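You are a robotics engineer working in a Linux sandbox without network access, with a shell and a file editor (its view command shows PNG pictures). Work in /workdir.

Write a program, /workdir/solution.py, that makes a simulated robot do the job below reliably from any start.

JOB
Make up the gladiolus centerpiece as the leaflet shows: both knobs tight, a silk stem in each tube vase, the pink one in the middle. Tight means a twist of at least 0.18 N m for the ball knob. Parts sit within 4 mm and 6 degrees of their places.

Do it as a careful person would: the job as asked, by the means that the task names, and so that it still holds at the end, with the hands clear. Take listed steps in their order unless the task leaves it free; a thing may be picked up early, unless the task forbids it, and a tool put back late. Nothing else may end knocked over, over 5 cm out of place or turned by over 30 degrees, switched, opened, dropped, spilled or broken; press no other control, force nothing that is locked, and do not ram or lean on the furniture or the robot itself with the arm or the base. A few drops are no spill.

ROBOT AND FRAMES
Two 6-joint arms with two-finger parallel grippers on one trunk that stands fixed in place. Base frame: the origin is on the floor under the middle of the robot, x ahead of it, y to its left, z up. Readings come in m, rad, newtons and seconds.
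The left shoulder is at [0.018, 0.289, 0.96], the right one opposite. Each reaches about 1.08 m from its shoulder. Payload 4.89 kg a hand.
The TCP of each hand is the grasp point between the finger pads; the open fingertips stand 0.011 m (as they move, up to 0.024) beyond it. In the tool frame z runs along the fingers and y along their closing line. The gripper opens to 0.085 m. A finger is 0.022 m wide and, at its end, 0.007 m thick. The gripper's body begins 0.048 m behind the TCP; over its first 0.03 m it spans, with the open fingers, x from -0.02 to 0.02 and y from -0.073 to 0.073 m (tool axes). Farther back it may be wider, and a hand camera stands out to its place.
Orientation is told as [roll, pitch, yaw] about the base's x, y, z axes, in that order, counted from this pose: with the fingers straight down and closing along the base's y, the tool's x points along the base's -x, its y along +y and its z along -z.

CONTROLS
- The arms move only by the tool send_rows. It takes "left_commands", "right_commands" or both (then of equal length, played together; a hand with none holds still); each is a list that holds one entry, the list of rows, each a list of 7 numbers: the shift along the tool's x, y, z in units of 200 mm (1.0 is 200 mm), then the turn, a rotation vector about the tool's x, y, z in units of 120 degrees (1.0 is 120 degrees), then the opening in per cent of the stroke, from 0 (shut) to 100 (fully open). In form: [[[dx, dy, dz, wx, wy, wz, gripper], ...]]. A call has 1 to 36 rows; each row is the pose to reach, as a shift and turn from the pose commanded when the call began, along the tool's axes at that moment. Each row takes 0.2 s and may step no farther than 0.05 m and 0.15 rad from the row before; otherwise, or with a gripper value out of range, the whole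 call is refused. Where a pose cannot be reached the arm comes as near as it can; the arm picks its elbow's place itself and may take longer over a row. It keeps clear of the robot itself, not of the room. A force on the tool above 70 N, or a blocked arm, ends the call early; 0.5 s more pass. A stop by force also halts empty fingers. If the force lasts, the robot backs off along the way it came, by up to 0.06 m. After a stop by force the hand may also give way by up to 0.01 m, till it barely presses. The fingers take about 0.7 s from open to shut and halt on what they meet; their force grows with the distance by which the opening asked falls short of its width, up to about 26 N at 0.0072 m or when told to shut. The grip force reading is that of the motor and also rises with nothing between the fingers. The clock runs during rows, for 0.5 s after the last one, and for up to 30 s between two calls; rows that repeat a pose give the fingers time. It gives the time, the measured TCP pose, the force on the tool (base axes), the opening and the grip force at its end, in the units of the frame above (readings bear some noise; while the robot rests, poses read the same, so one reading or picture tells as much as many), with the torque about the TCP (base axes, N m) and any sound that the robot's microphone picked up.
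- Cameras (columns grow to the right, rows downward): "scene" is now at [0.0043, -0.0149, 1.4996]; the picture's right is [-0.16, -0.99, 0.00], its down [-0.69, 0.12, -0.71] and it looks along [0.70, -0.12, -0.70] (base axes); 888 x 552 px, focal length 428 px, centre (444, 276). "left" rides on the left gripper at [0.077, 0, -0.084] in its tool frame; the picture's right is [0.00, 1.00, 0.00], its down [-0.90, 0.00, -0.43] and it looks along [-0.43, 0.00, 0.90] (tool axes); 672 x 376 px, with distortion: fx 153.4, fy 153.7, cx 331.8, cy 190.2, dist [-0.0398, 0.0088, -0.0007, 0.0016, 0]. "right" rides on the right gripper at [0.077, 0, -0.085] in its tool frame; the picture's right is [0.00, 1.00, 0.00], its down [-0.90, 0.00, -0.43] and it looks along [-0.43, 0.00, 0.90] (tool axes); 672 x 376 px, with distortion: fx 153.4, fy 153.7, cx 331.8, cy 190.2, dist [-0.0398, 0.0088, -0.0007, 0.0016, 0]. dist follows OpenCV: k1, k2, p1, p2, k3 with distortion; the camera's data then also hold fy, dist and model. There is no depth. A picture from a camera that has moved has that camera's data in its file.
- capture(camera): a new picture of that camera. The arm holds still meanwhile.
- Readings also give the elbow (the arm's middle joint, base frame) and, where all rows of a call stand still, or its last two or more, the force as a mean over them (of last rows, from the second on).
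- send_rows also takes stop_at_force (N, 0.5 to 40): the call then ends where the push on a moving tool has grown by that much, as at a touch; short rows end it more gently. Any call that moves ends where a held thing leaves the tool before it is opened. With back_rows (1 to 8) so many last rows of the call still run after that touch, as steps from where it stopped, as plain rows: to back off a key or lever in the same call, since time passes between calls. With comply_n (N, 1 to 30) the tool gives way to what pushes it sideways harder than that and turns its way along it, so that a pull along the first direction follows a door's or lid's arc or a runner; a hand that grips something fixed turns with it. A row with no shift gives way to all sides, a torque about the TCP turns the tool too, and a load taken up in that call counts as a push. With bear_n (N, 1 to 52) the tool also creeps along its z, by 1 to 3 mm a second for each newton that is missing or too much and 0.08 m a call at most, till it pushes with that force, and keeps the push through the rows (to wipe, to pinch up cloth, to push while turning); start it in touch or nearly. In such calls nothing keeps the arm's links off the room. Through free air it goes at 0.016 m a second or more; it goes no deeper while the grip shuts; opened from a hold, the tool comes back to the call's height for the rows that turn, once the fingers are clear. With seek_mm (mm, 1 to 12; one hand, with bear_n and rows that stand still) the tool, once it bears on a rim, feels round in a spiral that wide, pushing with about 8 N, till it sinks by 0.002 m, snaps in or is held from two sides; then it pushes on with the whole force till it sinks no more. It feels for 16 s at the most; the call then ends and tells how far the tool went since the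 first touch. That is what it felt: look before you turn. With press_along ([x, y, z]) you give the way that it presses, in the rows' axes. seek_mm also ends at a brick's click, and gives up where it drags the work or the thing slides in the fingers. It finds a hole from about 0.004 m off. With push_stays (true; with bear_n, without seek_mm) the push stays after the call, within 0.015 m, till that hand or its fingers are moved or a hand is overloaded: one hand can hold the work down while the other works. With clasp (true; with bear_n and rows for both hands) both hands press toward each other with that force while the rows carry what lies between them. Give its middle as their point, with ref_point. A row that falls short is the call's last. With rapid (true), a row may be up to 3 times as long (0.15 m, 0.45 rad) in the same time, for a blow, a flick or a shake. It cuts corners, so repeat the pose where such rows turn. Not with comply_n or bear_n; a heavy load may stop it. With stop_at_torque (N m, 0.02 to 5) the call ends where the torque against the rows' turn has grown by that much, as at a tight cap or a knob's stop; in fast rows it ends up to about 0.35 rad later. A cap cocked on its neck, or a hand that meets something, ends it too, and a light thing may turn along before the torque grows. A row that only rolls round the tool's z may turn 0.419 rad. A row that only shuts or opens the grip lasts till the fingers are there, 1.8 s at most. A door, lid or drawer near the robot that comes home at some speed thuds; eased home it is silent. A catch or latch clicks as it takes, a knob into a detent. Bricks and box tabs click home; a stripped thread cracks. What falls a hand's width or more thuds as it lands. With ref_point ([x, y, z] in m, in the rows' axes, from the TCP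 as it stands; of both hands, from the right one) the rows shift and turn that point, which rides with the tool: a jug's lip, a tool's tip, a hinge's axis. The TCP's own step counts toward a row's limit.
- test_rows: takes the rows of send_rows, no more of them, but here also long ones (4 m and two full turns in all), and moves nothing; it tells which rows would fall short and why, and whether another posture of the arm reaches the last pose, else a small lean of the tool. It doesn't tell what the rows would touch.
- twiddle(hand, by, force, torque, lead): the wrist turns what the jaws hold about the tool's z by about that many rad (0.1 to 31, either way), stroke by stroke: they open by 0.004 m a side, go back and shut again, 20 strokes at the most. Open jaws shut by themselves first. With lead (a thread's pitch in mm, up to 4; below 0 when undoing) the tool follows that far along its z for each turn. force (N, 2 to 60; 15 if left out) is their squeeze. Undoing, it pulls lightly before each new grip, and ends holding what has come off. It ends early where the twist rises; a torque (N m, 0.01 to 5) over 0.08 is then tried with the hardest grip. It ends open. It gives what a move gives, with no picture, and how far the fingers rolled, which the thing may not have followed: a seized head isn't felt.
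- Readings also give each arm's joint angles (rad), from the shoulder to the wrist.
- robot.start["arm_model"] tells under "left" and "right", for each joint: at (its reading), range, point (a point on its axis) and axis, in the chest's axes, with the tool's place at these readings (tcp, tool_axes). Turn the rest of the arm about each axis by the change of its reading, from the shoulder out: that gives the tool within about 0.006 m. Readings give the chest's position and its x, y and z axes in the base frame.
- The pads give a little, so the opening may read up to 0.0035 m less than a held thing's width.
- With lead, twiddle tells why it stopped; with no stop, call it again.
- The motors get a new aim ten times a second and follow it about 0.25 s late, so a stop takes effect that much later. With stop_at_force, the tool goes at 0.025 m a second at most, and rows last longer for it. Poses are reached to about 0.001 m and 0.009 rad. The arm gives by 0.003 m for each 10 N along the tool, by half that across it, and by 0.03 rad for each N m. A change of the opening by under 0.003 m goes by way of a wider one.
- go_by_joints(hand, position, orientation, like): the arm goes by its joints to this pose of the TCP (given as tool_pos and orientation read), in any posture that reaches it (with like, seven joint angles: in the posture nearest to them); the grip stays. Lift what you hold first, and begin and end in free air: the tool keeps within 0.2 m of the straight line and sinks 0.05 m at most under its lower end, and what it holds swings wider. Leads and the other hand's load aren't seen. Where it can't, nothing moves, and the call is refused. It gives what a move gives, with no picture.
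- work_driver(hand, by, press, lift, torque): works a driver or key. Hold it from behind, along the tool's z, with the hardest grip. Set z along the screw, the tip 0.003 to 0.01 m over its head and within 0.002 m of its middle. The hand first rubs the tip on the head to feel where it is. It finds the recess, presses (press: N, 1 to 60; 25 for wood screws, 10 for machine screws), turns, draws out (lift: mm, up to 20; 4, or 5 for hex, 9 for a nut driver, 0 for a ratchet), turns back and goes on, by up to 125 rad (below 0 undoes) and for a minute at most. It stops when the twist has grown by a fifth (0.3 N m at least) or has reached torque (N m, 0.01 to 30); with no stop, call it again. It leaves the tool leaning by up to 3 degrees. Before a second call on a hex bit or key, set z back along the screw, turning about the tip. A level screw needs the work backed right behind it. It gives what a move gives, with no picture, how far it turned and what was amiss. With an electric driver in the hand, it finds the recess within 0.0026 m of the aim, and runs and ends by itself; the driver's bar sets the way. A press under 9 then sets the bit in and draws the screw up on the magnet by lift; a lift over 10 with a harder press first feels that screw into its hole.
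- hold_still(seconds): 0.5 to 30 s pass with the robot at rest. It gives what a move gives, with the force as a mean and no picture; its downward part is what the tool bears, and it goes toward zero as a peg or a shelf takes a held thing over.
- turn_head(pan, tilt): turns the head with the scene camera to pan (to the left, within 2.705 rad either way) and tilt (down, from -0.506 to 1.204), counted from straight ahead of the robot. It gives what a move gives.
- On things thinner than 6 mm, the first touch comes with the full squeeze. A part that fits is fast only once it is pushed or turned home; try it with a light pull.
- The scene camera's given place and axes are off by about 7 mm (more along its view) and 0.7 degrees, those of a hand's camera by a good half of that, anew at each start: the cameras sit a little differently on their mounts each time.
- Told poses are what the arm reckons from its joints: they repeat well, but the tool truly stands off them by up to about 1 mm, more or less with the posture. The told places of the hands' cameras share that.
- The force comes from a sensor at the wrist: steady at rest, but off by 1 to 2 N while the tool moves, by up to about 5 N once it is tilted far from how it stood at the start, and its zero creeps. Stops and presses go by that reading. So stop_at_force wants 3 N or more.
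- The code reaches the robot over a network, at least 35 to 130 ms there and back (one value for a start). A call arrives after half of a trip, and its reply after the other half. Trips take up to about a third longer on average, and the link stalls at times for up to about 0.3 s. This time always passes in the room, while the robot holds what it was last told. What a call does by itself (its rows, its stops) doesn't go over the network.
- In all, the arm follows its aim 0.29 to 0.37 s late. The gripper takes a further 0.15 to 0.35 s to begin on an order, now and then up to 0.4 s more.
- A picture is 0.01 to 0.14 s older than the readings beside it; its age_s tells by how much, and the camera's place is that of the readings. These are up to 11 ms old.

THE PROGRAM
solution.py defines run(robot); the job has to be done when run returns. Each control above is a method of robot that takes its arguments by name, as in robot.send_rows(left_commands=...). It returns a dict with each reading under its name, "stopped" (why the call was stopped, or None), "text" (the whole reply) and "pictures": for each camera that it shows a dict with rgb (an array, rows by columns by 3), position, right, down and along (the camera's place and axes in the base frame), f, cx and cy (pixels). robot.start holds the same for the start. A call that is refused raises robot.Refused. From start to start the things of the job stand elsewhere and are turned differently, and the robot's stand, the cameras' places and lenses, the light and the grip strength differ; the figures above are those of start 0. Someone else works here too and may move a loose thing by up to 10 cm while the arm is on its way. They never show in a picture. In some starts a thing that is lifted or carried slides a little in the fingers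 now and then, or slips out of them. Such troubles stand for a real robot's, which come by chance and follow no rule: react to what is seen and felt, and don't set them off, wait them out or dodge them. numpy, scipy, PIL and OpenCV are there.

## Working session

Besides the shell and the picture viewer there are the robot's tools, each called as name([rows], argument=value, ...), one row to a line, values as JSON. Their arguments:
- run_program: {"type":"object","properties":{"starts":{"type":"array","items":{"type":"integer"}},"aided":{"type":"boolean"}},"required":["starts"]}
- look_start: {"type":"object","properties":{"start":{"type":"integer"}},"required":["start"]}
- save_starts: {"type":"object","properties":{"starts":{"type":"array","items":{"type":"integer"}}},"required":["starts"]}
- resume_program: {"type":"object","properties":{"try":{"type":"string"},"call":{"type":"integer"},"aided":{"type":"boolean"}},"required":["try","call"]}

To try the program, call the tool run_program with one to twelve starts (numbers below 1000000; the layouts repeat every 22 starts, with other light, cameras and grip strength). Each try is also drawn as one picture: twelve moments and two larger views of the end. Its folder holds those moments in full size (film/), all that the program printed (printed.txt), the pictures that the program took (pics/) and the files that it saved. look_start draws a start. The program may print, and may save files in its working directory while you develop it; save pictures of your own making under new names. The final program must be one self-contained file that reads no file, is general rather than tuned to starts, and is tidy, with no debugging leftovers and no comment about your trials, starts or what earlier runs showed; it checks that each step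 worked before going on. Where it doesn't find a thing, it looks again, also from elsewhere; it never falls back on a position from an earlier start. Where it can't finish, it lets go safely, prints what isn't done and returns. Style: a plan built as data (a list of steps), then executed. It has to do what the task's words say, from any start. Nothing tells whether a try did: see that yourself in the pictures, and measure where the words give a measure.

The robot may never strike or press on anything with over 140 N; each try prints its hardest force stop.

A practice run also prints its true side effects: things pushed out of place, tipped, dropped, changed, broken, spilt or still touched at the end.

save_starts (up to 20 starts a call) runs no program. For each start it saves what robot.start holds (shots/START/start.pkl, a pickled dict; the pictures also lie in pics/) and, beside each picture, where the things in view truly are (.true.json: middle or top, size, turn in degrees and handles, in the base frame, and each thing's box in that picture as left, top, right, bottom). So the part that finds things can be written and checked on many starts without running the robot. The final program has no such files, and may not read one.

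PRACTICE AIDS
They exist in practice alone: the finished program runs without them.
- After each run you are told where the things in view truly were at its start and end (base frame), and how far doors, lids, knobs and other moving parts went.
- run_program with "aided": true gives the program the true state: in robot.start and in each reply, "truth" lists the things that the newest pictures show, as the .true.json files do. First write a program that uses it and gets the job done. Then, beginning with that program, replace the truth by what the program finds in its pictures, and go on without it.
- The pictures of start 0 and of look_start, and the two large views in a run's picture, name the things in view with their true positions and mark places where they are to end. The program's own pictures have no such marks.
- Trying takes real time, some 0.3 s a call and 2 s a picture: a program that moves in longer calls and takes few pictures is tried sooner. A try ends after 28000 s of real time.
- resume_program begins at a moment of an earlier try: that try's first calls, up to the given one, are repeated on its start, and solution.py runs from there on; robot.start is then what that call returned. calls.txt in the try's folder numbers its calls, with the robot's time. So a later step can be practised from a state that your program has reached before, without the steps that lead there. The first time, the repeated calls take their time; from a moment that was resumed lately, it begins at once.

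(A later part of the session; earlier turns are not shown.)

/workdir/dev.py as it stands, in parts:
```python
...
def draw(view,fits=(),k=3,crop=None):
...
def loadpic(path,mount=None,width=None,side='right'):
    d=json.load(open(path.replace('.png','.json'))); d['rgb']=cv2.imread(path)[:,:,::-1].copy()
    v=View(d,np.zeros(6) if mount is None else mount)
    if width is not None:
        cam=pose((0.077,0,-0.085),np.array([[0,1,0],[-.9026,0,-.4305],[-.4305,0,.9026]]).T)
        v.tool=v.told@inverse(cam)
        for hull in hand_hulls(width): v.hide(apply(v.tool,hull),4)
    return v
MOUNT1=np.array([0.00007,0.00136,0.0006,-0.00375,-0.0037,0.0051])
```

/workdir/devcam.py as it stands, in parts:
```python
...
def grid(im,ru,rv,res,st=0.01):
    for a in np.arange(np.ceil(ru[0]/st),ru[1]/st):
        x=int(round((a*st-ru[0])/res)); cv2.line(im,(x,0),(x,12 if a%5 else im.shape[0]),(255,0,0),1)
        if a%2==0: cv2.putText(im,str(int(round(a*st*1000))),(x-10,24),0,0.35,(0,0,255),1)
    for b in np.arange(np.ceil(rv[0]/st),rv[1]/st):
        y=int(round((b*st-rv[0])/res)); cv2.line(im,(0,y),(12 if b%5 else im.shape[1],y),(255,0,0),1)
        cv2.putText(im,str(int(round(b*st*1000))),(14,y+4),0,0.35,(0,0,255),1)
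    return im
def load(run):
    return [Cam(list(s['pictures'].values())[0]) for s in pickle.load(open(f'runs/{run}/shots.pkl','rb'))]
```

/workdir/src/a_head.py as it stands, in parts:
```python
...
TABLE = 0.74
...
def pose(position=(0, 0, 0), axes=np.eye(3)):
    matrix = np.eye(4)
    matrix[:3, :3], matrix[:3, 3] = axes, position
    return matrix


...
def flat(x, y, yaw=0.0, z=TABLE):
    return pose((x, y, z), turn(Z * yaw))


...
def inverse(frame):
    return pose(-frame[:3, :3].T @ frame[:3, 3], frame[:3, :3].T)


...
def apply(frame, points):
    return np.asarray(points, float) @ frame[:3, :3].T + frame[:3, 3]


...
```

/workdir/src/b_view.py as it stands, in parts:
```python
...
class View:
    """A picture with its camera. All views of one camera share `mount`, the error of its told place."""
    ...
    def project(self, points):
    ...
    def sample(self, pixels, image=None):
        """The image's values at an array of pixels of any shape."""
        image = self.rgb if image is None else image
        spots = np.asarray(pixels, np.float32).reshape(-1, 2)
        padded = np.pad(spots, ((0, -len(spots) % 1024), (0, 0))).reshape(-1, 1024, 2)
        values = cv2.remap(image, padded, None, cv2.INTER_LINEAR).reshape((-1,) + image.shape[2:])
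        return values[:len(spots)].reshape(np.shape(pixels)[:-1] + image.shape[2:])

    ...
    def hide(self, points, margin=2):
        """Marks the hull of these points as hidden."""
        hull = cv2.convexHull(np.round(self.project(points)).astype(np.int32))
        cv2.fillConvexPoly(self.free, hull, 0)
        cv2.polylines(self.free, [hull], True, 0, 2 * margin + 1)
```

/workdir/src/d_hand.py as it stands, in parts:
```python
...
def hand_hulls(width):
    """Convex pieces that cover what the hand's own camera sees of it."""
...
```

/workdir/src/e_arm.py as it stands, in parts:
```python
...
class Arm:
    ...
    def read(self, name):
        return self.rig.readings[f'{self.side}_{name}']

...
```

run_program(starts=[11,12,13,14,15,16,17,18,19,20,21], aided=true)

```text
start 11: the program ran to its end; ended at 21 s after 11 calls; force stops 0; side effects: none; picture: runs/025_start11/film.png
truly, at the start (base frame, m): vase stand base middle [0.861, -0.125, 0.804], turned 165.0 degrees; top rail middle [0.831, 0.068, 0.746], turned -15.0 degrees; tube vase middle [0.845, 0.308, 0.812], turned 3.0 degrees; silk gladiolus middle [0.837, -0.361, 0.776], turned -86.0 degrees; tube vase middle [0.839, 0.361, 0.812], turned 64.0 degrees; silk gladiolus middle [0.843, -0.436, 0.776], turned -86.0 degrees; tube vase middle [1.024, 0.001, 0.812], turned -171.0 degrees; silk gladiolus middle [0.831, -0.286, 0.776], turned -86.0 degrees; ball knob middle [0.819, 0.42, 0.757], turned 95.0 degrees; ball knob middle [0.695, 0.217, 0.757], turned 134.0 degrees; garage door remote middle [0.76, 0.49, 0.748], turned 7.0 degrees; tube holder middle [0.86, 0.245, 0.753], turned -90.0 degrees
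truly, at the end (base frame, m): vase stand base middle [0.861, -0.125, 0.804], turned 165.0 degrees; top rail middle [0.831, 0.068, 0.746], turned -15.0 degrees; tube vase middle [0.845, 0.308, 0.812], turned 3.0 degrees; silk gladiolus middle [0.837, -0.361, 0.776], turned -86.0 degrees; tube vase middle [0.839, 0.361, 0.812], turned 64.0 degrees; silk gladiolus middle [0.843, -0.436, 0.776], turned -86.0 degrees; tube vase middle [1.024, 0.001, 0.812], turned -171.0 degrees; silk gladiolus middle [0.831, -0.286, 0.776], turned -86.0 degrees; ball knob middle [0.819, 0.42, 0.757], turned 95.0 degrees; ball knob middle [0.695, 0.217, 0.757], turned 134.0 degrees; tube holder middle [0.86, 0.245, 0.753], turned -90.0 degrees; garage door remote middle [0.76, 0.49, 0.748], turned 7.0 degrees

start 12: the program ran to its end; ended at 21 s after 11 calls; force stops 0; side effects: none; picture: runs/025_start12/film.png
truly, at the start (base frame, m): vase stand base middle [0.763, -0.117, 0.804], turned 75.0 degrees; top rail middle [0.953, -0.185, 0.746], turned -104.0 degrees; tube vase middle [0.735, 0.12, 0.812], turned 27.0 degrees; silk gladiolus middle [0.843, -0.52, 0.776], turned -94.0 degrees; tube vase middle [0.727, 0.203, 0.812], turned -11.0 degrees; silk gladiolus middle [0.837, -0.595, 0.776], turned -94.0 degrees; tube vase middle [0.882, 0.013, 0.812], turned -2.0 degrees; silk gladiolus middle [0.848, -0.446, 0.776], turned -94.0 degrees; ball knob middle [0.631, 0.064, 0.757], turned -172.0 degrees; ball knob middle [0.727, 0.068, 0.757], turned 45.0 degrees; garage door remote middle [0.76, 0.34, 0.748], turned 7.0 degrees; blue mailer right inner wall middle [0.745, 0.443, 0.741], turned to -0.0 degrees (shut 90.0, open 0.0); blue mailer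 right front ear middle [0.671, 0.52, 0.741], turned to -0.0 degrees (shut 90.0, open 0.0); stem rest middle [0.835, -0.52, 0.759], turned -94.0 degrees; blue mailer right wall top middle [0.745, 0.475, 0.741], turned to -0.0 degrees (shut 90.0, open 0.0); blue mailer right outer wall middle [0.745, 0.507, 0.741], turned to -0.0 degrees (shut 90.0, open 0.0)
truly, at the end (base frame, m): vase stand base middle [0.763, -0.117, 0.804], turned 75.0 degrees; top rail middle [0.953, -0.185, 0.746], turned -104.0 degrees; tube vase middle [0.735, 0.12, 0.812], turned 27.0 degrees; silk gladiolus middle [0.843, -0.52, 0.776], turned -94.0 degrees; tube vase middle [0.727, 0.203, 0.812], turned -11.0 degrees; silk gladiolus middle [0.837, -0.595, 0.776], turned -94.0 degrees; tube vase middle [0.882, 0.013, 0.812], turned -2.0 degrees; silk gladiolus middle [0.848, -0.446, 0.776], turned -94.0 degrees; ball knob middle [0.631, 0.064, 0.757], turned -172.0 degrees; ball knob middle [0.727, 0.068, 0.757], turned 45.0 degrees; garage door remote middle [0.76, 0.34, 0.748], turned 7.0 degrees; tube holder middle [0.86, 0.095, 0.753], turned -90.0 degrees; blue mailer right inner wall middle [0.745, 0.443, 0.741], turned to -0.0 degrees (shut 90.0, open 0.0); blue mailer right wall top middle [0.745, 0.475, 0.741], turned to -0.0 degrees (shut 90.0, open 0.0); blue mailer right outer wall middle [0.745, 0.507, 0.741], turned to -0.0 degrees (shut 90.0, open 0.0)
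truly, parts that move: blue mailer right inner wall turns from 90 (shut) to 0 (open) degrees: -0 at the start, -0 to -0 on the way, -0 at the end; blue mailer right front ear turns from 90 (shut) to 0 (open) degrees: -0 at the start, -0 to -0 on the way, -0 at the end; blue mailer right wall top turns from 90 (shut) to 0 (open) degrees: -0 at the start, -0 to -0 on the way, -0 at the end; blue mailer right outer wall turns from 90 (shut) to 0 (open) degrees: -0 at the start, -0 to -0 on the way, -0 at the end

start 13: the program ran to its end; ended at 21 s after 11 calls; force stops 0; side effects: none; picture: runs/025_start13/film.png
truly, at the start (base frame, m): vase stand base middle [0.794, -0.153, 0.804], turned -177.0 degrees; top rail middle [0.881, 0.022, 0.746], turned 176.0 degrees; tube vase middle [0.653, 0.025, 0.812], turned 32.0 degrees; silk gladiolus middle [0.801, -0.41, 0.776], turned -87.0 degrees; tube vase middle [0.814, 0.095, 0.812], turned -71.0 degrees; silk gladiolus middle [0.806, -0.485, 0.776], turned -87.0 degrees; tube vase middle [1.019, 0.109, 0.812], turned -65.0 degrees; silk gladiolus middle [0.797, -0.335, 0.776], turned -87.0 degrees; ball knob middle [0.693, 0.222, 0.757], turned -170.0 degrees; ball knob middle [0.749, -0.049, 0.757], turned -160.0 degrees; stem rest middle [0.793, -0.41, 0.759], turned -87.0 degrees; garage door remote middle [0.76, 0.39, 0.748], turned 7.0 degrees
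truly, at the end (base frame, m): vase stand base middle [0.794, -0.153, 0.804], turned -177.0 degrees; top rail middle [0.881, 0.022, 0.746], turned 176.0 degrees; tube vase middle [0.653, 0.025, 0.812], turned 32.0 degrees; silk gladiolus middle [0.801, -0.41, 0.776], turned -87.0 degrees; tube vase middle [0.814, 0.095, 0.812], turned -71.0 degrees; silk gladiolus middle [0.806, -0.485, 0.776], turned -87.0 degrees; tube vase middle [1.019, 0.109, 0.812], turned -65.0 degrees; silk gladiolus middle [0.797, -0.335, 0.776], turned -87.0 degrees; ball knob middle [0.693, 0.222, 0.757], turned -170.0 degrees; ball knob middle [0.749, -0.049, 0.757], turned -160.0 degrees; tube holder middle [0.86, 0.145, 0.753], turned -90.0 degrees; garage door remote middle [0.76, 0.39, 0.748], turned 7.0 degrees; blue mailer right inner wall middle [0.745, 0.493, 0.741], turned to -0.0 degrees (shut 90.0, open 0.0)
truly, parts that move: blue mailer right inner wall turns from 90 (shut) to 0 (open) degrees: -0 at the start, -0 to -0 on the way, -0 at the end

start 14: the program ran to its end; ended at 20 s after 11 calls; force stops 0; side effects: none; picture: runs/025_start14/film.png
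truly, at the start (base frame, m): vase stand base middle [0.867, -0.196, 0.804], turned -175.0 degrees; top rail middle [0.807, 0.084, 0.746], turned -1.0 degrees; tube vase middle [0.646, 0.167, 0.812], turned -178.0 degrees; silk gladiolus middle [0.811, -0.428, 0.776], turned -90.0 degrees; tube vase middle [0.984, 0.134, 0.812], turned 1.0 degrees; silk gladiolus middle [0.811, -0.503, 0.776], turned -90.0 degrees; tube vase middle [0.831, -0.014, 0.812], turned 56.0 degrees; silk gladiolus middle [0.811, -0.353, 0.776], turned -90.0 degrees; ball knob middle [0.689, 0.02, 0.757], turned -87.0 degrees; ball knob middle [0.737, 0.355, 0.757], turned 47.0 degrees; post cap middle [0.77, -0.61, 0.758], turned -90.0 degrees
truly, at the end (base frame, m): vase stand base middle [0.867, -0.196, 0.804], turned -175.0 degrees; top rail middle [0.807, 0.084, 0.746], turned -1.0 degrees; tube vase middle [0.646, 0.167, 0.812], turned -178.0 degrees; silk gladiolus middle [0.811, -0.428, 0.776], turned -90.0 degrees; tube vase middle [0.984, 0.134, 0.812], turned 1.0 degrees; silk gladiolus middle [0.811, -0.503, 0.776], turned -90.0 degrees; tube vase middle [0.831, -0.014, 0.812], turned 56.0 degrees; silk gladiolus middle [0.811, -0.353, 0.776], turned -90.0 degrees; ball knob middle [0.689, 0.02, 0.757], turned -87.0 degrees; ball knob middle [0.737, 0.355, 0.757], turned 47.0 degrees; tube holder middle [0.86, 0.195, 0.753], turned -90.0 degrees; garage door remote middle [0.76, 0.44, 0.748], turned 7.0 degrees

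start 15: the program ran to its end; ended at 21 s after 11 calls; force stops 0; side effects: none; picture: runs/025_start15/film.png
truly, at the start (base frame, m): vase stand base middle [0.801, -0.276, 0.804], turned 25.0 degrees; top rail middle [0.866, -0.087, 0.746], turned 16.0 degrees; tube vase middle [0.648, -0.027, 0.812], turned 165.0 degrees; silk gladiolus middle [0.824, -0.5, 0.776], turned -90.0 degrees; tube vase middle [0.956, 0.03, 0.812], turned 145.0 degrees; silk gladiolus middle [0.824, -0.575, 0.776], turned -90.0 degrees; tube vase middle [0.868, 0.017, 0.812], turned -179.0 degrees; silk gladiolus middle [0.824, -0.425, 0.776], turned -90.0 degrees; ball knob middle [0.795, 0.175, 0.757], turned 120.0 degrees; ball knob middle [0.726, 0.008, 0.757], turned -23.0 degrees; garage door remote middle [0.76, 0.34, 0.748], turned 7.0 degrees; stem rest middle [0.816, -0.5, 0.759], turned -90.0 degrees; tube holder middle [0.86, 0.095, 0.753], turned -90.0 degrees
truly, at the end (base frame, m): vase stand base middle [0.801, -0.276, 0.804], turned 25.0 degrees; top rail middle [0.866, -0.087, 0.746], turned 16.0 degrees; tube vase middle [0.648, -0.027, 0.812], turned 165.0 degrees; silk gladiolus middle [0.824, -0.5, 0.776], turned -90.0 degrees; tube vase middle [0.956, 0.03, 0.812], turned 145.0 degrees; silk gladiolus middle [0.824, -0.575, 0.776], turned -90.0 degrees; tube vase middle [0.868, 0.017, 0.812], turned -179.0 degrees; silk gladiolus middle [0.824, -0.425, 0.776], turned -90.0 degrees; ball knob middle [0.795, 0.175, 0.757], turned 120.0 degrees; ball knob middle [0.726, 0.008, 0.757], turned -23.0 degrees; garage door remote middle [0.76, 0.34, 0.748], turned 7.0 degrees; tube holder middle [0.86, 0.095, 0.753], turned -90.0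 degrees; blue mailer right inner wall middle [0.745, 0.443, 0.741], turned to -0.0 degrees (shut 90.0, open 0.0); blue mailer right wall top middle [0.745, 0.475, 0.741], turned to -0.0 degrees (shut 90.0, open 0.0); blue mailer right outer wall middle [0.745, 0.507, 0.741], turned to -0.0 degrees (shut 90.0, open 0.0)
truly, parts that move: blue mailer right inner wall turns from 90 (shut) to 0 (open) degrees: -0 at the start, -0 to -0 on the way, -0 at the end; blue mailer right wall top turns from 90 (shut) to 0 (open) degrees: -0 at the start, -0 to -0 on the way, -0 at the end; blue mailer right outer wall turns from 90 (shut) to 0 (open) degrees: -0 at the start, -0 to -0 on the way, -0 at the end

start 16: the program ran to its end; ended at 21 s after 11 calls; force stops 0; side effects: none; picture: runs/025_start16/film.png
truly, at the start (base frame, m): vase stand base middle [0.943, -0.157, 0.804], turned -119.0 degrees; top rail middle [0.774, -0.054, 0.746], turned -91.0 degrees; tube vase middle [0.889, 0.09, 0.812], turned -17.0 degrees; silk gladiolus middle [0.861, -0.446, 0.776], turned -93.0 degrees; tube vase middle [0.873, 0.207, 0.812], turned -88.0 degrees; silk gladiolus middle [0.857, -0.521, 0.776], turned -93.0 degrees; tube vase middle [0.807, 0.245, 0.812], turned -151.0 degrees; silk gladiolus middle [0.865, -0.371, 0.776], turned -93.0 degrees; ball knob middle [0.688, -0.209, 0.757], turned -49.0 degrees; ball knob middle [0.706, -0.079, 0.757], turned 110.0 degrees; garage door remote middle [0.81, 0.39, 0.748], turned 7.0 degrees; blue mailer right inner wall middle [0.795, 0.493, 0.741], turned to -0.0 degrees (shut 90.0, open 0.0); tube holder middle [0.91, 0.145, 0.753], turned -90.0 degrees; blue mailer right wall top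 middle [0.795, 0.525, 0.741], turned to -0.0 degrees (shut 90.0, open 0.0); blue mailer right front ear middle [0.721, 0.57, 0.741], turned to -0.0 degrees (shut 90.0, open 0.0); blue mailer right outer wall middle [0.795, 0.557, 0.741], turned to -0.0 degrees (shut 90.0, open 0.0)
truly, at the end (base frame, m): vase stand base middle [0.943, -0.157, 0.804], turned -119.0 degrees; top rail middle [0.774, -0.054, 0.746], turned -91.0 degrees; tube vase middle [0.889, 0.09, 0.812], turned -17.0 degrees; silk gladiolus middle [0.861, -0.446, 0.776], turned -93.0 degrees; tube vase middle [0.873, 0.207, 0.812], turned -88.0 degrees; silk gladiolus middle [0.857, -0.521, 0.776], turned -93.0 degrees; tube vase middle [0.807, 0.245, 0.812], turned -151.0 degrees; silk gladiolus middle [0.865, -0.371, 0.776], turned -93.0 degrees; ball knob middle [0.688, -0.209, 0.757], turned -49.0 degrees; ball knob middle [0.706, -0.079, 0.757], turned 110.0 degrees; tube holder middle [0.91, 0.145, 0.753], turned -90.0 degrees; garage door remote middle [0.81, 0.39, 0.748], turned 7.0 degrees; blue mailer right inner wall middle [0.795, 0.493, 0.741], turned to -0.0 degrees (shut 90.0, open 0.0)
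truly, parts that move: blue mailer right inner wall turns from 90 (shut) to 0 (open) degrees: -0 at the start, -0 to -0 on the way, -0 at the end; blue mailer right wall top turns from 90 (shut) to 0 (open) degrees: -0 at the start, -0 to -0 on the way, -0 at the end; blue mailer right front ear turns from 90 (shut) to 0 (open) degrees: -0 at the start, -0 to -0 on the way, -0 at the end; blue mailer right outer wall turns from 90 (shut) to 0 (open) degrees: -0 at the start, -0 to -0 on the way, -0 at the end

start 17: the program ran to its end; ended at 21 s after 11 calls; force stops 0; side effects: none; picture: runs/025_start17/film.png
truly, at the start (base frame, m): vase stand base middle [0.734, -0.041, 0.804], turned -87.0 degrees; top rail middle [0.774, 0.137, 0.746], turned -179.0 degrees; tube vase middle [0.664, 0.223, 0.812], turned -133.0 degrees; silk gladiolus middle [0.826, -0.329, 0.776], turned -84.0 degrees; tube vase middle [0.782, 0.381, 0.812], turned 48.0 degrees; silk gladiolus middle [0.833, -0.403, 0.776], turned -84.0 degrees; tube vase middle [0.916, 0.023, 0.812], turned 132.0 degrees; silk gladiolus middle [0.819, -0.254, 0.776], turned -84.0 degrees; ball knob middle [0.68, 0.346, 0.757], turned -87.0 degrees; ball knob middle [0.716, 0.272, 0.757], turned -128.0 degrees; garage door remote middle [0.76, 0.49, 0.748], turned 7.0 degrees; blue mailer right inner wall middle [0.745, 0.593, 0.741], turned to -0.0 degrees (shut 90.0, open 0.0); tube holder middle [0.86, 0.245, 0.753], turned -90.0 degrees; blue mailer right wall top middle [0.745, 0.625, 0.741], turned to -0.0 degrees (shut 90.0, open 0.0); blue mailer right front ear middle [0.671, 0.67, 0.741], turned to -0.0 degrees (shut 90.0, open 0.0); blue mailer right outer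 wall middle [0.745, 0.657, 0.741], turned to -0.0 degrees (shut 90.0, open 0.0)
truly, at the end (base frame, m): vase stand base middle [0.734, -0.041, 0.804], turned -87.0 degrees; top rail middle [0.774, 0.137, 0.746], turned -179.0 degrees; tube vase middle [0.664, 0.223, 0.812], turned -133.0 degrees; silk gladiolus middle [0.826, -0.329, 0.776], turned -84.0 degrees; tube vase middle [0.782, 0.381, 0.812], turned 48.0 degrees; silk gladiolus middle [0.833, -0.403, 0.776], turned -84.0 degrees; tube vase middle [0.916, 0.023, 0.812], turned 132.0 degrees; silk gladiolus middle [0.819, -0.254, 0.776], turned -84.0 degrees; ball knob middle [0.68, 0.346, 0.757], turned -87.0 degrees; ball knob middle [0.716, 0.272, 0.757], turned -128.0 degrees; tube holder middle [0.86, 0.245, 0.753], turned -90.0 degrees; garage door remote middle [0.76, 0.49, 0.748], turned 7.0 degrees
truly, parts that move: blue mailer right inner wall turns from 90 (shut) to 0 (open) degrees: -0 at the start, -0 to -0 on the way, -0 at the end; blue mailer right wall top turns from 90 (shut) to 0 (open) degrees: -0 at the start, -0 to -0 on the way, -0 at the end; blue mailer right front ear turns from 90 (shut) to 0 (open) degrees: -0 at the start, -0 to -0 on the way, -0 at the end; blue mailer right outer wall turns from 90 (shut) to 0 (open) degrees: -0 at the start, -0 to -0 on the way, -0 at the end

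start 18: the program ran to its end; ended at 21 s after 11 calls; force stops 0; side effects: none; picture: runs/025_start18/film.png
truly, at the start (base frame, m): vase stand base middle [0.823, -0.203, 0.804], turned 15.0 degrees; top rail middle [0.809, -0.013, 0.746], turned 163.0 degrees; tube vase middle [0.813, 0.245, 0.812], turned -152.0 degrees; silk gladiolus middle [0.908, -0.46, 0.776], turned -73.0 degrees; tube vase middle [0.937, 0.215, 0.812], turned -84.0 degrees; silk gladiolus middle [0.931, -0.532, 0.776], turned -73.0 degrees; tube vase middle [1.047, 0.04, 0.812], turned -179.0 degrees; silk gladiolus middle [0.886, -0.388, 0.776], turned -73.0 degrees; ball knob middle [0.78, 0.191, 0.757], turned -179.0 degrees; ball knob middle [0.731, 0.175, 0.757], turned 20.0 degrees
truly, at the end (base frame, m): vase stand base middle [0.823, -0.203, 0.804], turned 15.0 degrees; top rail middle [0.809, -0.013, 0.746], turned 163.0 degrees; tube vase middle [0.813, 0.245, 0.812], turned -152.0 degrees; silk gladiolus middle [0.908, -0.46, 0.776], turned -73.0 degrees; tube vase middle [0.937, 0.215, 0.812], turned -84.0 degrees; silk gladiolus middle [0.931, -0.532, 0.776], turned -73.0 degrees; tube vase middle [1.047, 0.04, 0.812], turned -179.0 degrees; silk gladiolus middle [0.886, -0.388, 0.776], turned -73.0 degrees; ball knob middle [0.78, 0.191, 0.757], turned -179.0 degrees; ball knob middle [0.731, 0.175, 0.757], turned 20.0 degrees; tube holder middle [0.91, 0.145, 0.753], turned -90.0 degrees; garage door remote middle [0.81, 0.39, 0.748], turned 7.0 degrees; blue mailer right inner wall middle [0.795, 0.493, 0.741], turned to -0.0 degrees (shut 90.0, open 0.0)
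truly, parts that move: blue mailer right inner wall turns from 90 (shut) to 0 (open) degrees: -0 at the start, -0 to -0 on the way, -0 at the end

start 19: the program ran to its end; ended at 21 s after 11 calls; force stops 0; side effects: none; picture: runs/025_start19/film.png
truly, at the start (base frame, m): vase stand base middle [0.811, -0.122, 0.804], turned -87.0 degrees; top rail middle [0.7, -0.109, 0.746], turned -99.0 degrees; tube vase middle [0.731, 0.189, 0.812], turned 54.0 degrees; silk gladiolus middle [0.91, -0.423, 0.776], turned -93.0 degrees; tube vase middle [0.894, 0.104, 0.812], turned -89.0 degrees; silk gladiolus middle [0.907, -0.498, 0.776], turned -93.0 degrees; tube vase middle [0.92, -0.177, 0.812], turned 179.0 degrees; silk gladiolus middle [0.914, -0.348, 0.776], turned -93.0 degrees; ball knob middle [0.639, 0.144, 0.757], turned 59.0 degrees; ball knob middle [0.682, 0.354, 0.757], turned -72.0 degrees; stem rest middle [0.902, -0.423, 0.759], turned -93.0 degrees; post cap middle [0.77, -0.61, 0.758], turned -90.0 degrees; tube holder middle [0.86, 0.195, 0.753], turned -90.0 degrees; garage door remote middle [0.76, 0.44, 0.748], turned 7.0 degrees; sign arm middle [0.81, -0.69, 0.763], turned 0.0 degrees
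truly, at the end (base frame, m): vase stand base middle [0.811, -0.122, 0.804], turned -87.0 degrees; top rail middle [0.7, -0.109, 0.746], turned -99.0 degrees; tube vase middle [0.731, 0.189, 0.812], turned 54.0 degrees; silk gladiolus middle [0.91, -0.423, 0.776], turned -93.0 degrees; tube vase middle [0.894, 0.104, 0.812], turned -89.0 degrees; silk gladiolus middle [0.907, -0.498, 0.776], turned -93.0 degrees; tube vase middle [0.92, -0.177, 0.812], turned 179.0 degrees; silk gladiolus middle [0.914, -0.348, 0.776], turned -93.0 degrees; ball knob middle [0.639, 0.144, 0.757], turned 59.0 degrees; ball knob middle [0.682, 0.354, 0.757], turned -72.0 degrees; tube holder middle [0.86, 0.195, 0.753], turned -90.0 degrees; garage door remote middle [0.76, 0.44, 0.748], turned 7.0 degrees

start 20: the program ran to its end; ended at 21 s after 11 calls; force stops 0; side effects: none; picture: runs/025_start20/film.png
truly, at the start (base frame, m): vase stand base middle [0.801, -0.082, 0.804], turned -65.0 degrees; top rail middle [1.008, 0.137, 0.746], turned -87.0 degrees; tube vase middle [0.647, 0.072, 0.812], turned 44.0 degrees; silk gladiolus middle [0.8, -0.438, 0.776], turned -91.0 degrees; tube vase middle [0.645, 0.308, 0.812], turned -108.0 degrees; silk gladiolus middle [0.799, -0.513, 0.776], turned -91.0 degrees; tube vase middle [0.957, -0.091, 0.812], turned -42.0 degrees; silk gladiolus middle [0.802, -0.363, 0.776], turned -91.0 degrees; ball knob middle [0.721, 0.151, 0.757], turned 73.0 degrees; ball knob middle [0.75, 0.098, 0.757], turned 11.0 degrees; garage door remote middle [0.76, 0.44, 0.748], turned 7.0 degrees; tube holder middle [0.86, 0.195, 0.753], turned -90.0 degrees; stem rest middle [0.792, -0.438, 0.759], turned -91.0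 degrees; blue mailer right inner wall middle [0.745, 0.543, 0.741], turned to -0.0 degrees (shut 90.0, open 0.0); blue mailer right wall top middle [0.745, 0.575, 0.741], turned to -0.0 degrees (shut 90.0, open 0.0); blue mailer right outer wall middle [0.745, 0.607, 0.741], turned to -0.0 degrees (shut 90.0, open 0.0)
truly, at the end (base frame, m): vase stand base middle [0.801, -0.082, 0.804], turned -65.0 degrees; top rail middle [1.008, 0.137, 0.746], turned -87.0 degrees; tube vase middle [0.647, 0.072, 0.812], turned 44.0 degrees; silk gladiolus middle [0.8, -0.438, 0.776], turned -91.0 degrees; tube vase middle [0.645, 0.308, 0.812], turned -108.0 degrees; silk gladiolus middle [0.799, -0.513, 0.776], turned -91.0 degrees; tube vase middle [0.957, -0.091, 0.812], turned -42.0 degrees; silk gladiolus middle [0.802, -0.363, 0.776], turned -91.0 degrees; ball knob middle [0.721, 0.151, 0.757], turned 73.0 degrees; ball knob middle [0.75, 0.098, 0.757], turned 11.0 degrees; tube holder middle [0.86, 0.195, 0.753], turned -90.0 degrees; garage door remote middle [0.76, 0.44, 0.748], turned 7.0 degrees
truly, parts that move: blue mailer right inner wall turns from 90 (shut) to 0 (open) degrees: -0 at the start, -0 to -0 on the way, -0 at the end; blue mailer right wall top turns from 90 (shut) to 0 (open) degrees: -0 at the start, -0 to -0 on the way, -0 at the end; blue mailer right outer wall turns from 90 (shut) to 0 (open) degrees: -0 at the start, -0 to -0 on the way, -0 at the end

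start 21: the program ran to its end; ended at 21 s after 11 calls; force stops 0; side effects: none; picture: runs/025_start21/film.png
truly, at the start (base frame, m): vase stand base middle [0.825, -0.194, 0.804], turned 179.0 degrees; top rail middle [0.931, 0.299, 0.746], turned 166.0 degrees; tube vase middle [0.825, 0.098, 0.812], turned 23.0 degrees; silk gladiolus middle [0.851, -0.407, 0.776], turned -81.0 degrees; tube vase middle [0.86, -0.017, 0.812], turned -98.0 degrees; silk gladiolus middle [0.863, -0.481, 0.776], turned -81.0 degrees; tube vase middle [1.001, 0.206, 0.812], turned 101.0 degrees; silk gladiolus middle [0.839, -0.333, 0.776], turned -81.0 degrees; ball knob middle [0.716, 0.287, 0.757], turned -177.0 degrees; ball knob middle [0.755, -0.051, 0.757], turned -121.0 degrees; garage door remote middle [0.76, 0.44, 0.748], turned 7.0 degrees; blue mailer right inner wall middle [0.745, 0.543, 0.741], turned to -0.0 degrees (shut 90.0, open 0.0); blue mailer right wall top middle [0.745, 0.575, 0.741], turned to -0.0 degrees (shut 90.0, open 0.0); tube holder middle [0.86, 0.195, 0.753], turned -90.0 degrees; blue mailer right front ear middle [0.671, 0.62, 0.741], turned to -0.0 degrees (shut 90.0, open 0.0)
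truly, at the end (base frame, m): vase stand base middle [0.825, -0.194, 0.804], turned 179.0 degrees; top rail middle [0.931, 0.299, 0.746], turned 166.0 degrees; tube vase middle [0.825, 0.098, 0.812], turned 23.0 degrees; silk gladiolus middle [0.851, -0.407, 0.776], turned -81.0 degrees; tube vase middle [0.86, -0.017, 0.812], turned -98.0 degrees; silk gladiolus middle [0.863, -0.481, 0.776], turned -81.0 degrees; tube vase middle [1.001, 0.206, 0.812], turned 101.0 degrees; silk gladiolus middle [0.839, -0.333, 0.776], turned -81.0 degrees; ball knob middle [0.716, 0.287, 0.757], turned -177.0 degrees; ball knob middle [0.755, -0.051, 0.757], turned -121.0 degrees; tube holder middle [0.86, 0.195, 0.753], turned -90.0 degrees; garage door remote middle [0.76, 0.44, 0.748], turned 7.0 degrees
truly, parts that move: blue mailer right inner wall turns from 90 (shut) to 0 (open) degrees: -0 at the start, -0 to -0 on the way, -0 at the end; blue mailer right wall top turns from 90 (shut) to 0 (open) degrees: -0 at the start, -0 to -0 on the way, -0 at the end; blue mailer right front ear turns from 90 (shut) to 0 (open) degrees: -0 at the start, -0 to -0 on the way, -0 at the end
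```

```bash
cd /workdir && cat >> dev.py <<'EOF'
def survey(s):
    d=pickle.load(open(glob.glob(f'/workdir/runs/02[45]_start{s}/survey.pkl')[0],'rb'))
    V=[]; T=[]
    for e in d['D']:
        v=View(e['pic'],np.zeros(6)); V.append(v)
        if e['cam']!='scene':
            cam=pose((0.077,0,-0.085),np.array([[0,1,0],[-.9026,0,-.4305],[-.4305,0,.9026]]).T)
            v.tool=v.told@inverse(cam)
            for hull in hand_hulls(e['width']): v.hide(apply(v.tool,hull),4)
        for t in (e['truth']['things'] if isinstance(e['truth'],dict) else e['truth']):
            if 'size' in t and not any(o['name']==t['name'] and o['centre']==t['centre'] for o in T): T.append(t)
    return V,T,d['start']
EOF
python3 - <<'EOF'
exec(open('/workdir/dev.py').read())
ims=[]
for s in (0,3,5,7,9,10,12,14,16,18,20,21):
    V,T,_=survey(s); ims.append(np.clip(V[0].rgb[150:380,130:730,::-1],0,255).astype(np.uint8))
cv2.imwrite('/workdir/v/t.png',np.vstack([np.hstack(ims[i:i+3]) for i in range(0,12,3)]))
V,T,_=survey(18)
cv2.imwrite('/workdir/v/u.png',np.vstack([np.hstack([draw(v,k=1) for v in survey(s)[0][1:]]) for s in (18,20)]))
EOF
```

```text
(no output)
```

View /workdir/v/t.png

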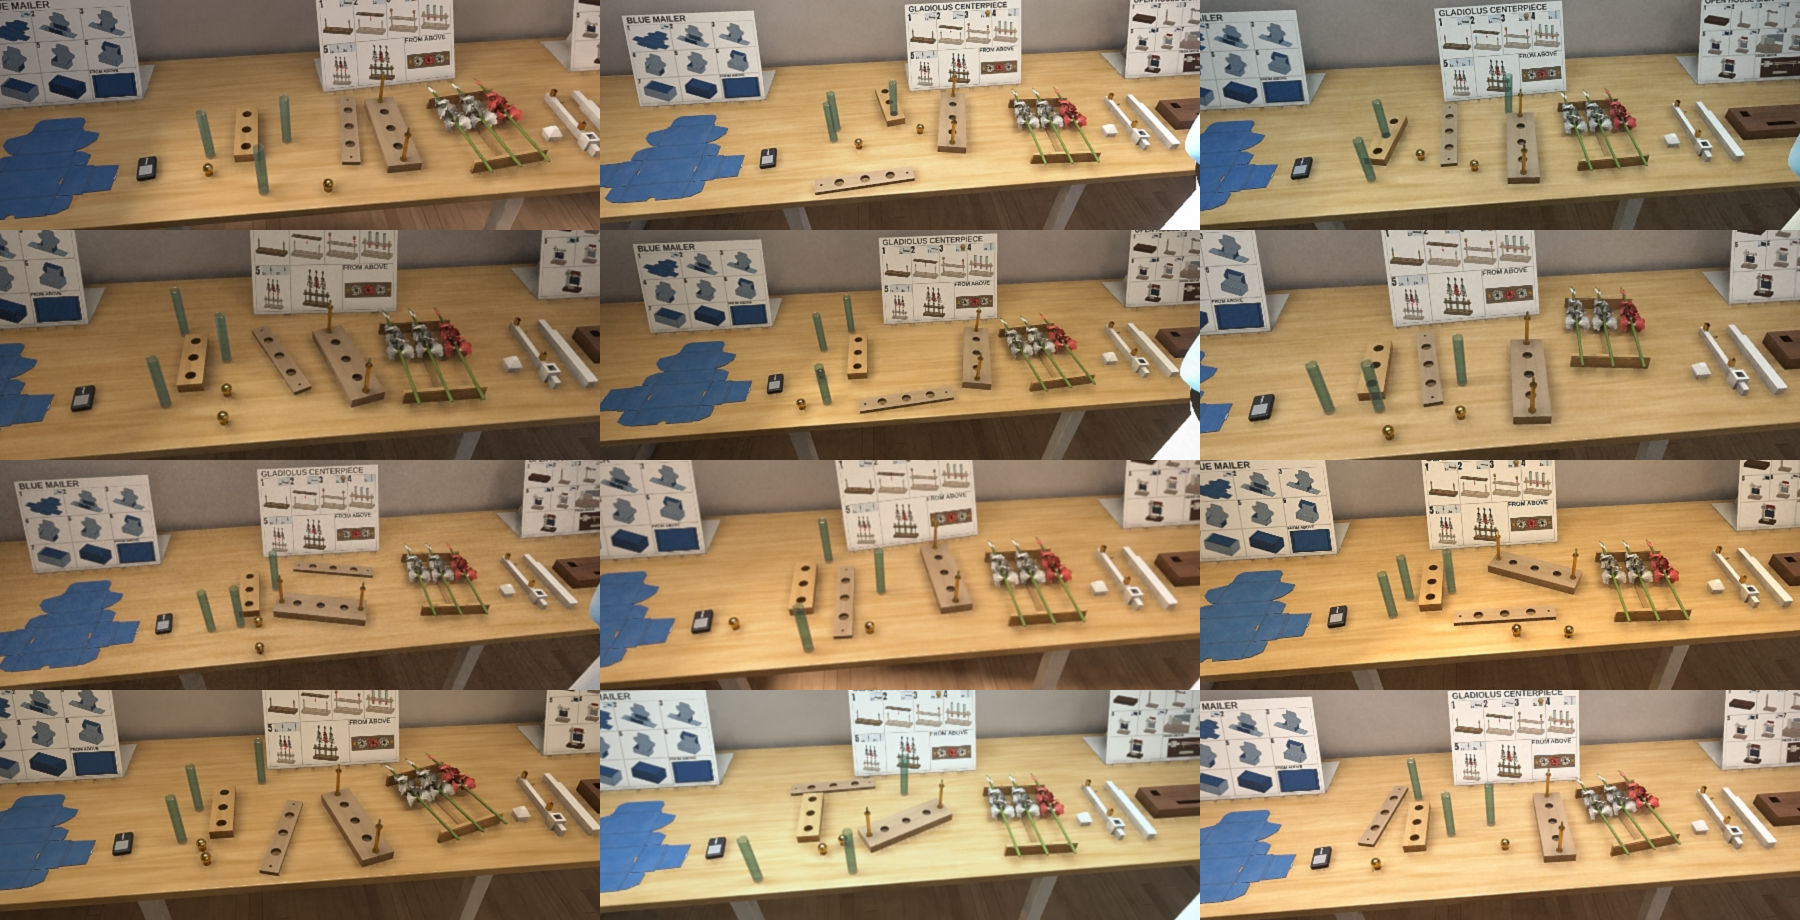

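View /workdir/v/u.png

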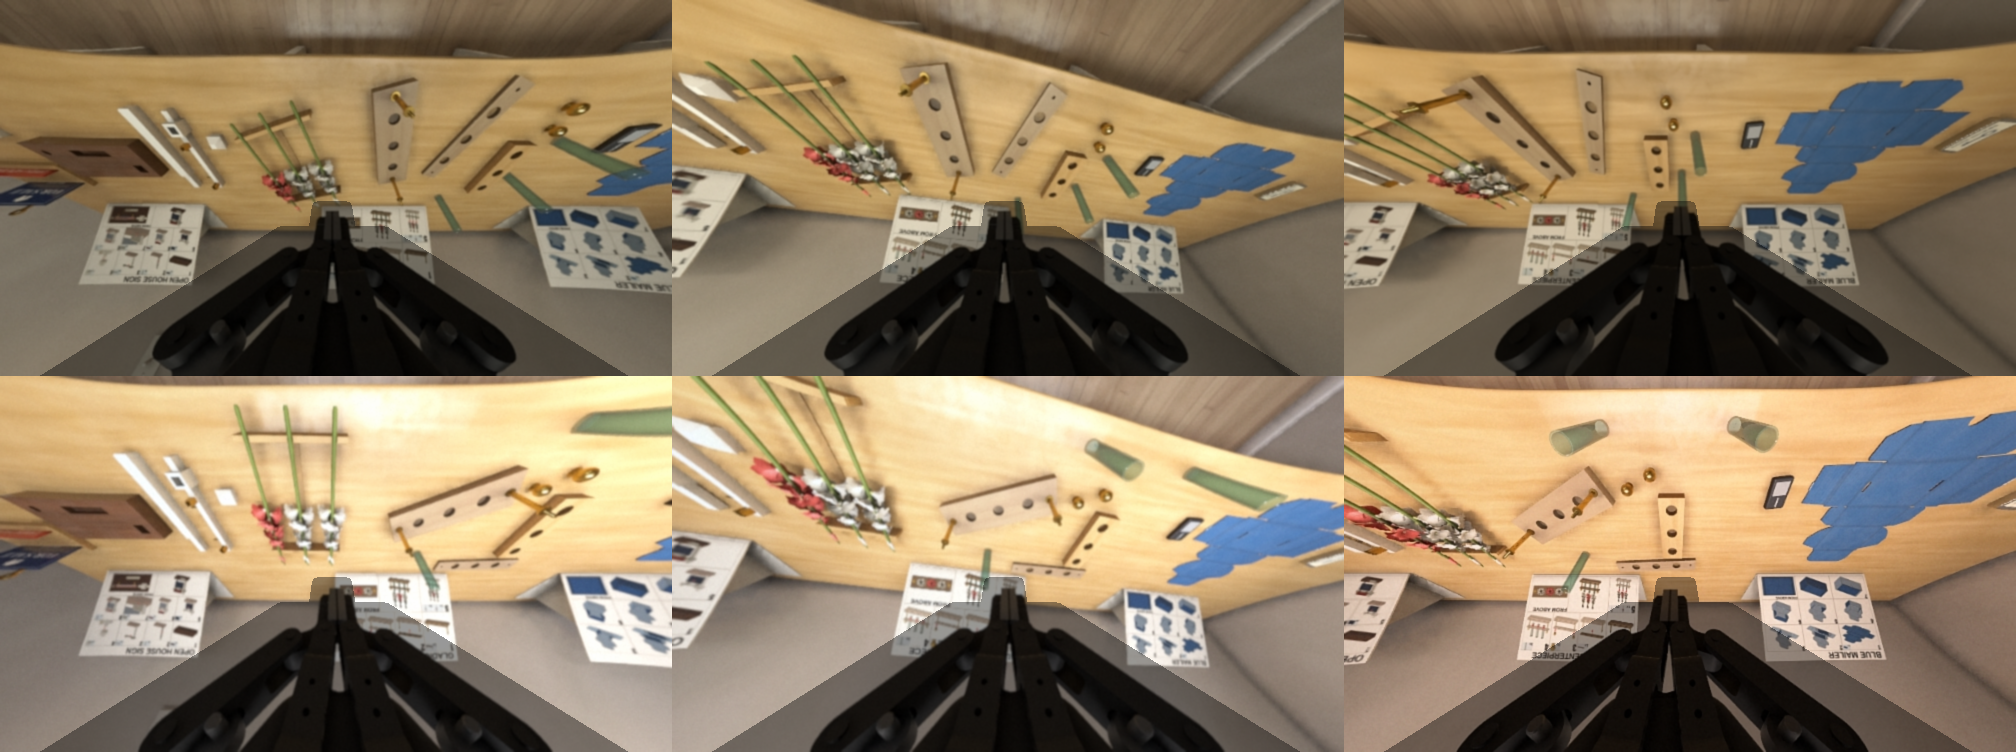

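```bash
cd /workdir
cat > t5.py <<'EOF'
exec(open('dev.py').read())
from devcam import grid
def ortho(v,F,ru,rv,res,st=0.01):
    a=np.arange(ru[0],ru[1],res); b=np.arange(rv[0],rv[1],res)
    P=apply(F,np.stack(np.broadcast_arrays(a[None,:],b[:,None],0),-1))
    return grid(np.clip(v.sample(v.project(P)),0,255).astype(np.uint8)[:,:,::-1].copy(),ru,rv,res,st)
out=[]
for s in range(22):
    V,T,_=survey(s); v=V[2]
    xs=np.arange(.45,1.3,.002); ys=np.arange(-.3,.0,.004)
    c=np.median(v.sample(v.project(np.stack(np.broadcast_arrays(xs[:,None],ys[None],TABLE),-1))),1)
    f=np.gradient(np.log(c[:,0]/c[:,2])); g=np.gradient(c.mean(1))
    v=V[0]; c=np.median(v.sample(v.project(np.stack(np.broadcast_arrays(xs[:,None],ys[None],TABLE),-1))),1)
    g0=np.gradient(np.log(c.mean(1))); f0=np.gradient(np.log(c[:,0]/c[:,2]))
    print(s,'front hand %.3f scene %.3f'%(xs[np.argmax(g[:120])],xs[np.argmax(g0[:120])]),'leaflet %.3f %.3f'%(xs[250+np.argmin(f[250:])],xs[250+np.argmin(f0[250:])]))
v=loadpic('runs/020_start1/pics/'+sorted(f.split('/')[-1] for f in glob.glob('runs/020_start1/pics/*right.png'))[-6],MOUNT1)
w=loadpic('runs/020_start1/pics/'+sorted(f.split('/')[-1] for f in glob.glob('runs/020_start1/pics/*right.png'))[-12],MOUNT1)
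F=flat(.86,.145,0,.766)
cv2.imwrite('v/t.png',np.vstack([ortho(x,F,(-.11,.11),(-.04,.04),.0002) for x in (v,w)]))
EOF
python3 t5.py
```

```text
0 front hand 0.602 scene 0.600 leaflet 1.044 1.040
1 front hand 0.604 scene 0.592 leaflet 1.032 1.030
2 front hand 0.602 scene 0.602 leaflet 1.194 1.194
3 front hand 0.604 scene 0.608 leaflet 1.060 1.074
4 front hand 0.606 scene 0.596 leaflet 1.230 1.216
5 front hand 0.602 scene 0.590 leaflet 1.058 1.042
6 front hand 0.604 scene 0.586 leaflet 1.038 1.022
7 front hand 0.602 scene 0.604 leaflet 1.046 1.076
8 front hand 0.602 scene 0.616 leaflet 1.062 1.094
9 front hand 0.602 scene 0.620 leaflet 1.038 1.066
10 front hand 0.604 scene 0.584 leaflet 1.238 1.216
11 front hand 0.602 scene 0.608 leaflet 1.074 1.082
12 front hand 0.604 scene 0.594 leaflet 1.052 1.050
13 front hand 0.604 scene 0.602 leaflet 1.044 1.054
14 front hand 0.602 scene 0.622 leaflet 1.050 1.090
15 front hand 0.602 scene 0.590 leaflet 1.032 1.008
16 front hand 0.604 scene 0.636 leaflet 1.102 1.246
17 front hand 0.604 scene 0.596 leaflet 1.044 1.042
18 front hand 0.604 scene 0.642 leaflet 1.124 1.112
19 front hand 0.604 scene 0.604 leaflet 0.996 1.170
20 front hand 0.604 scene 0.620 leaflet 1.064 1.104
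21 front hand 0.602 scene 0.590 leaflet 1.204 1.044/workdir/t5.py:12: RuntimeWarning: invalid value encountered in divide
  f=np.gradient(np.log(c[:,0]/c[:,2])); g=np.gradient(c.mean(1))
```

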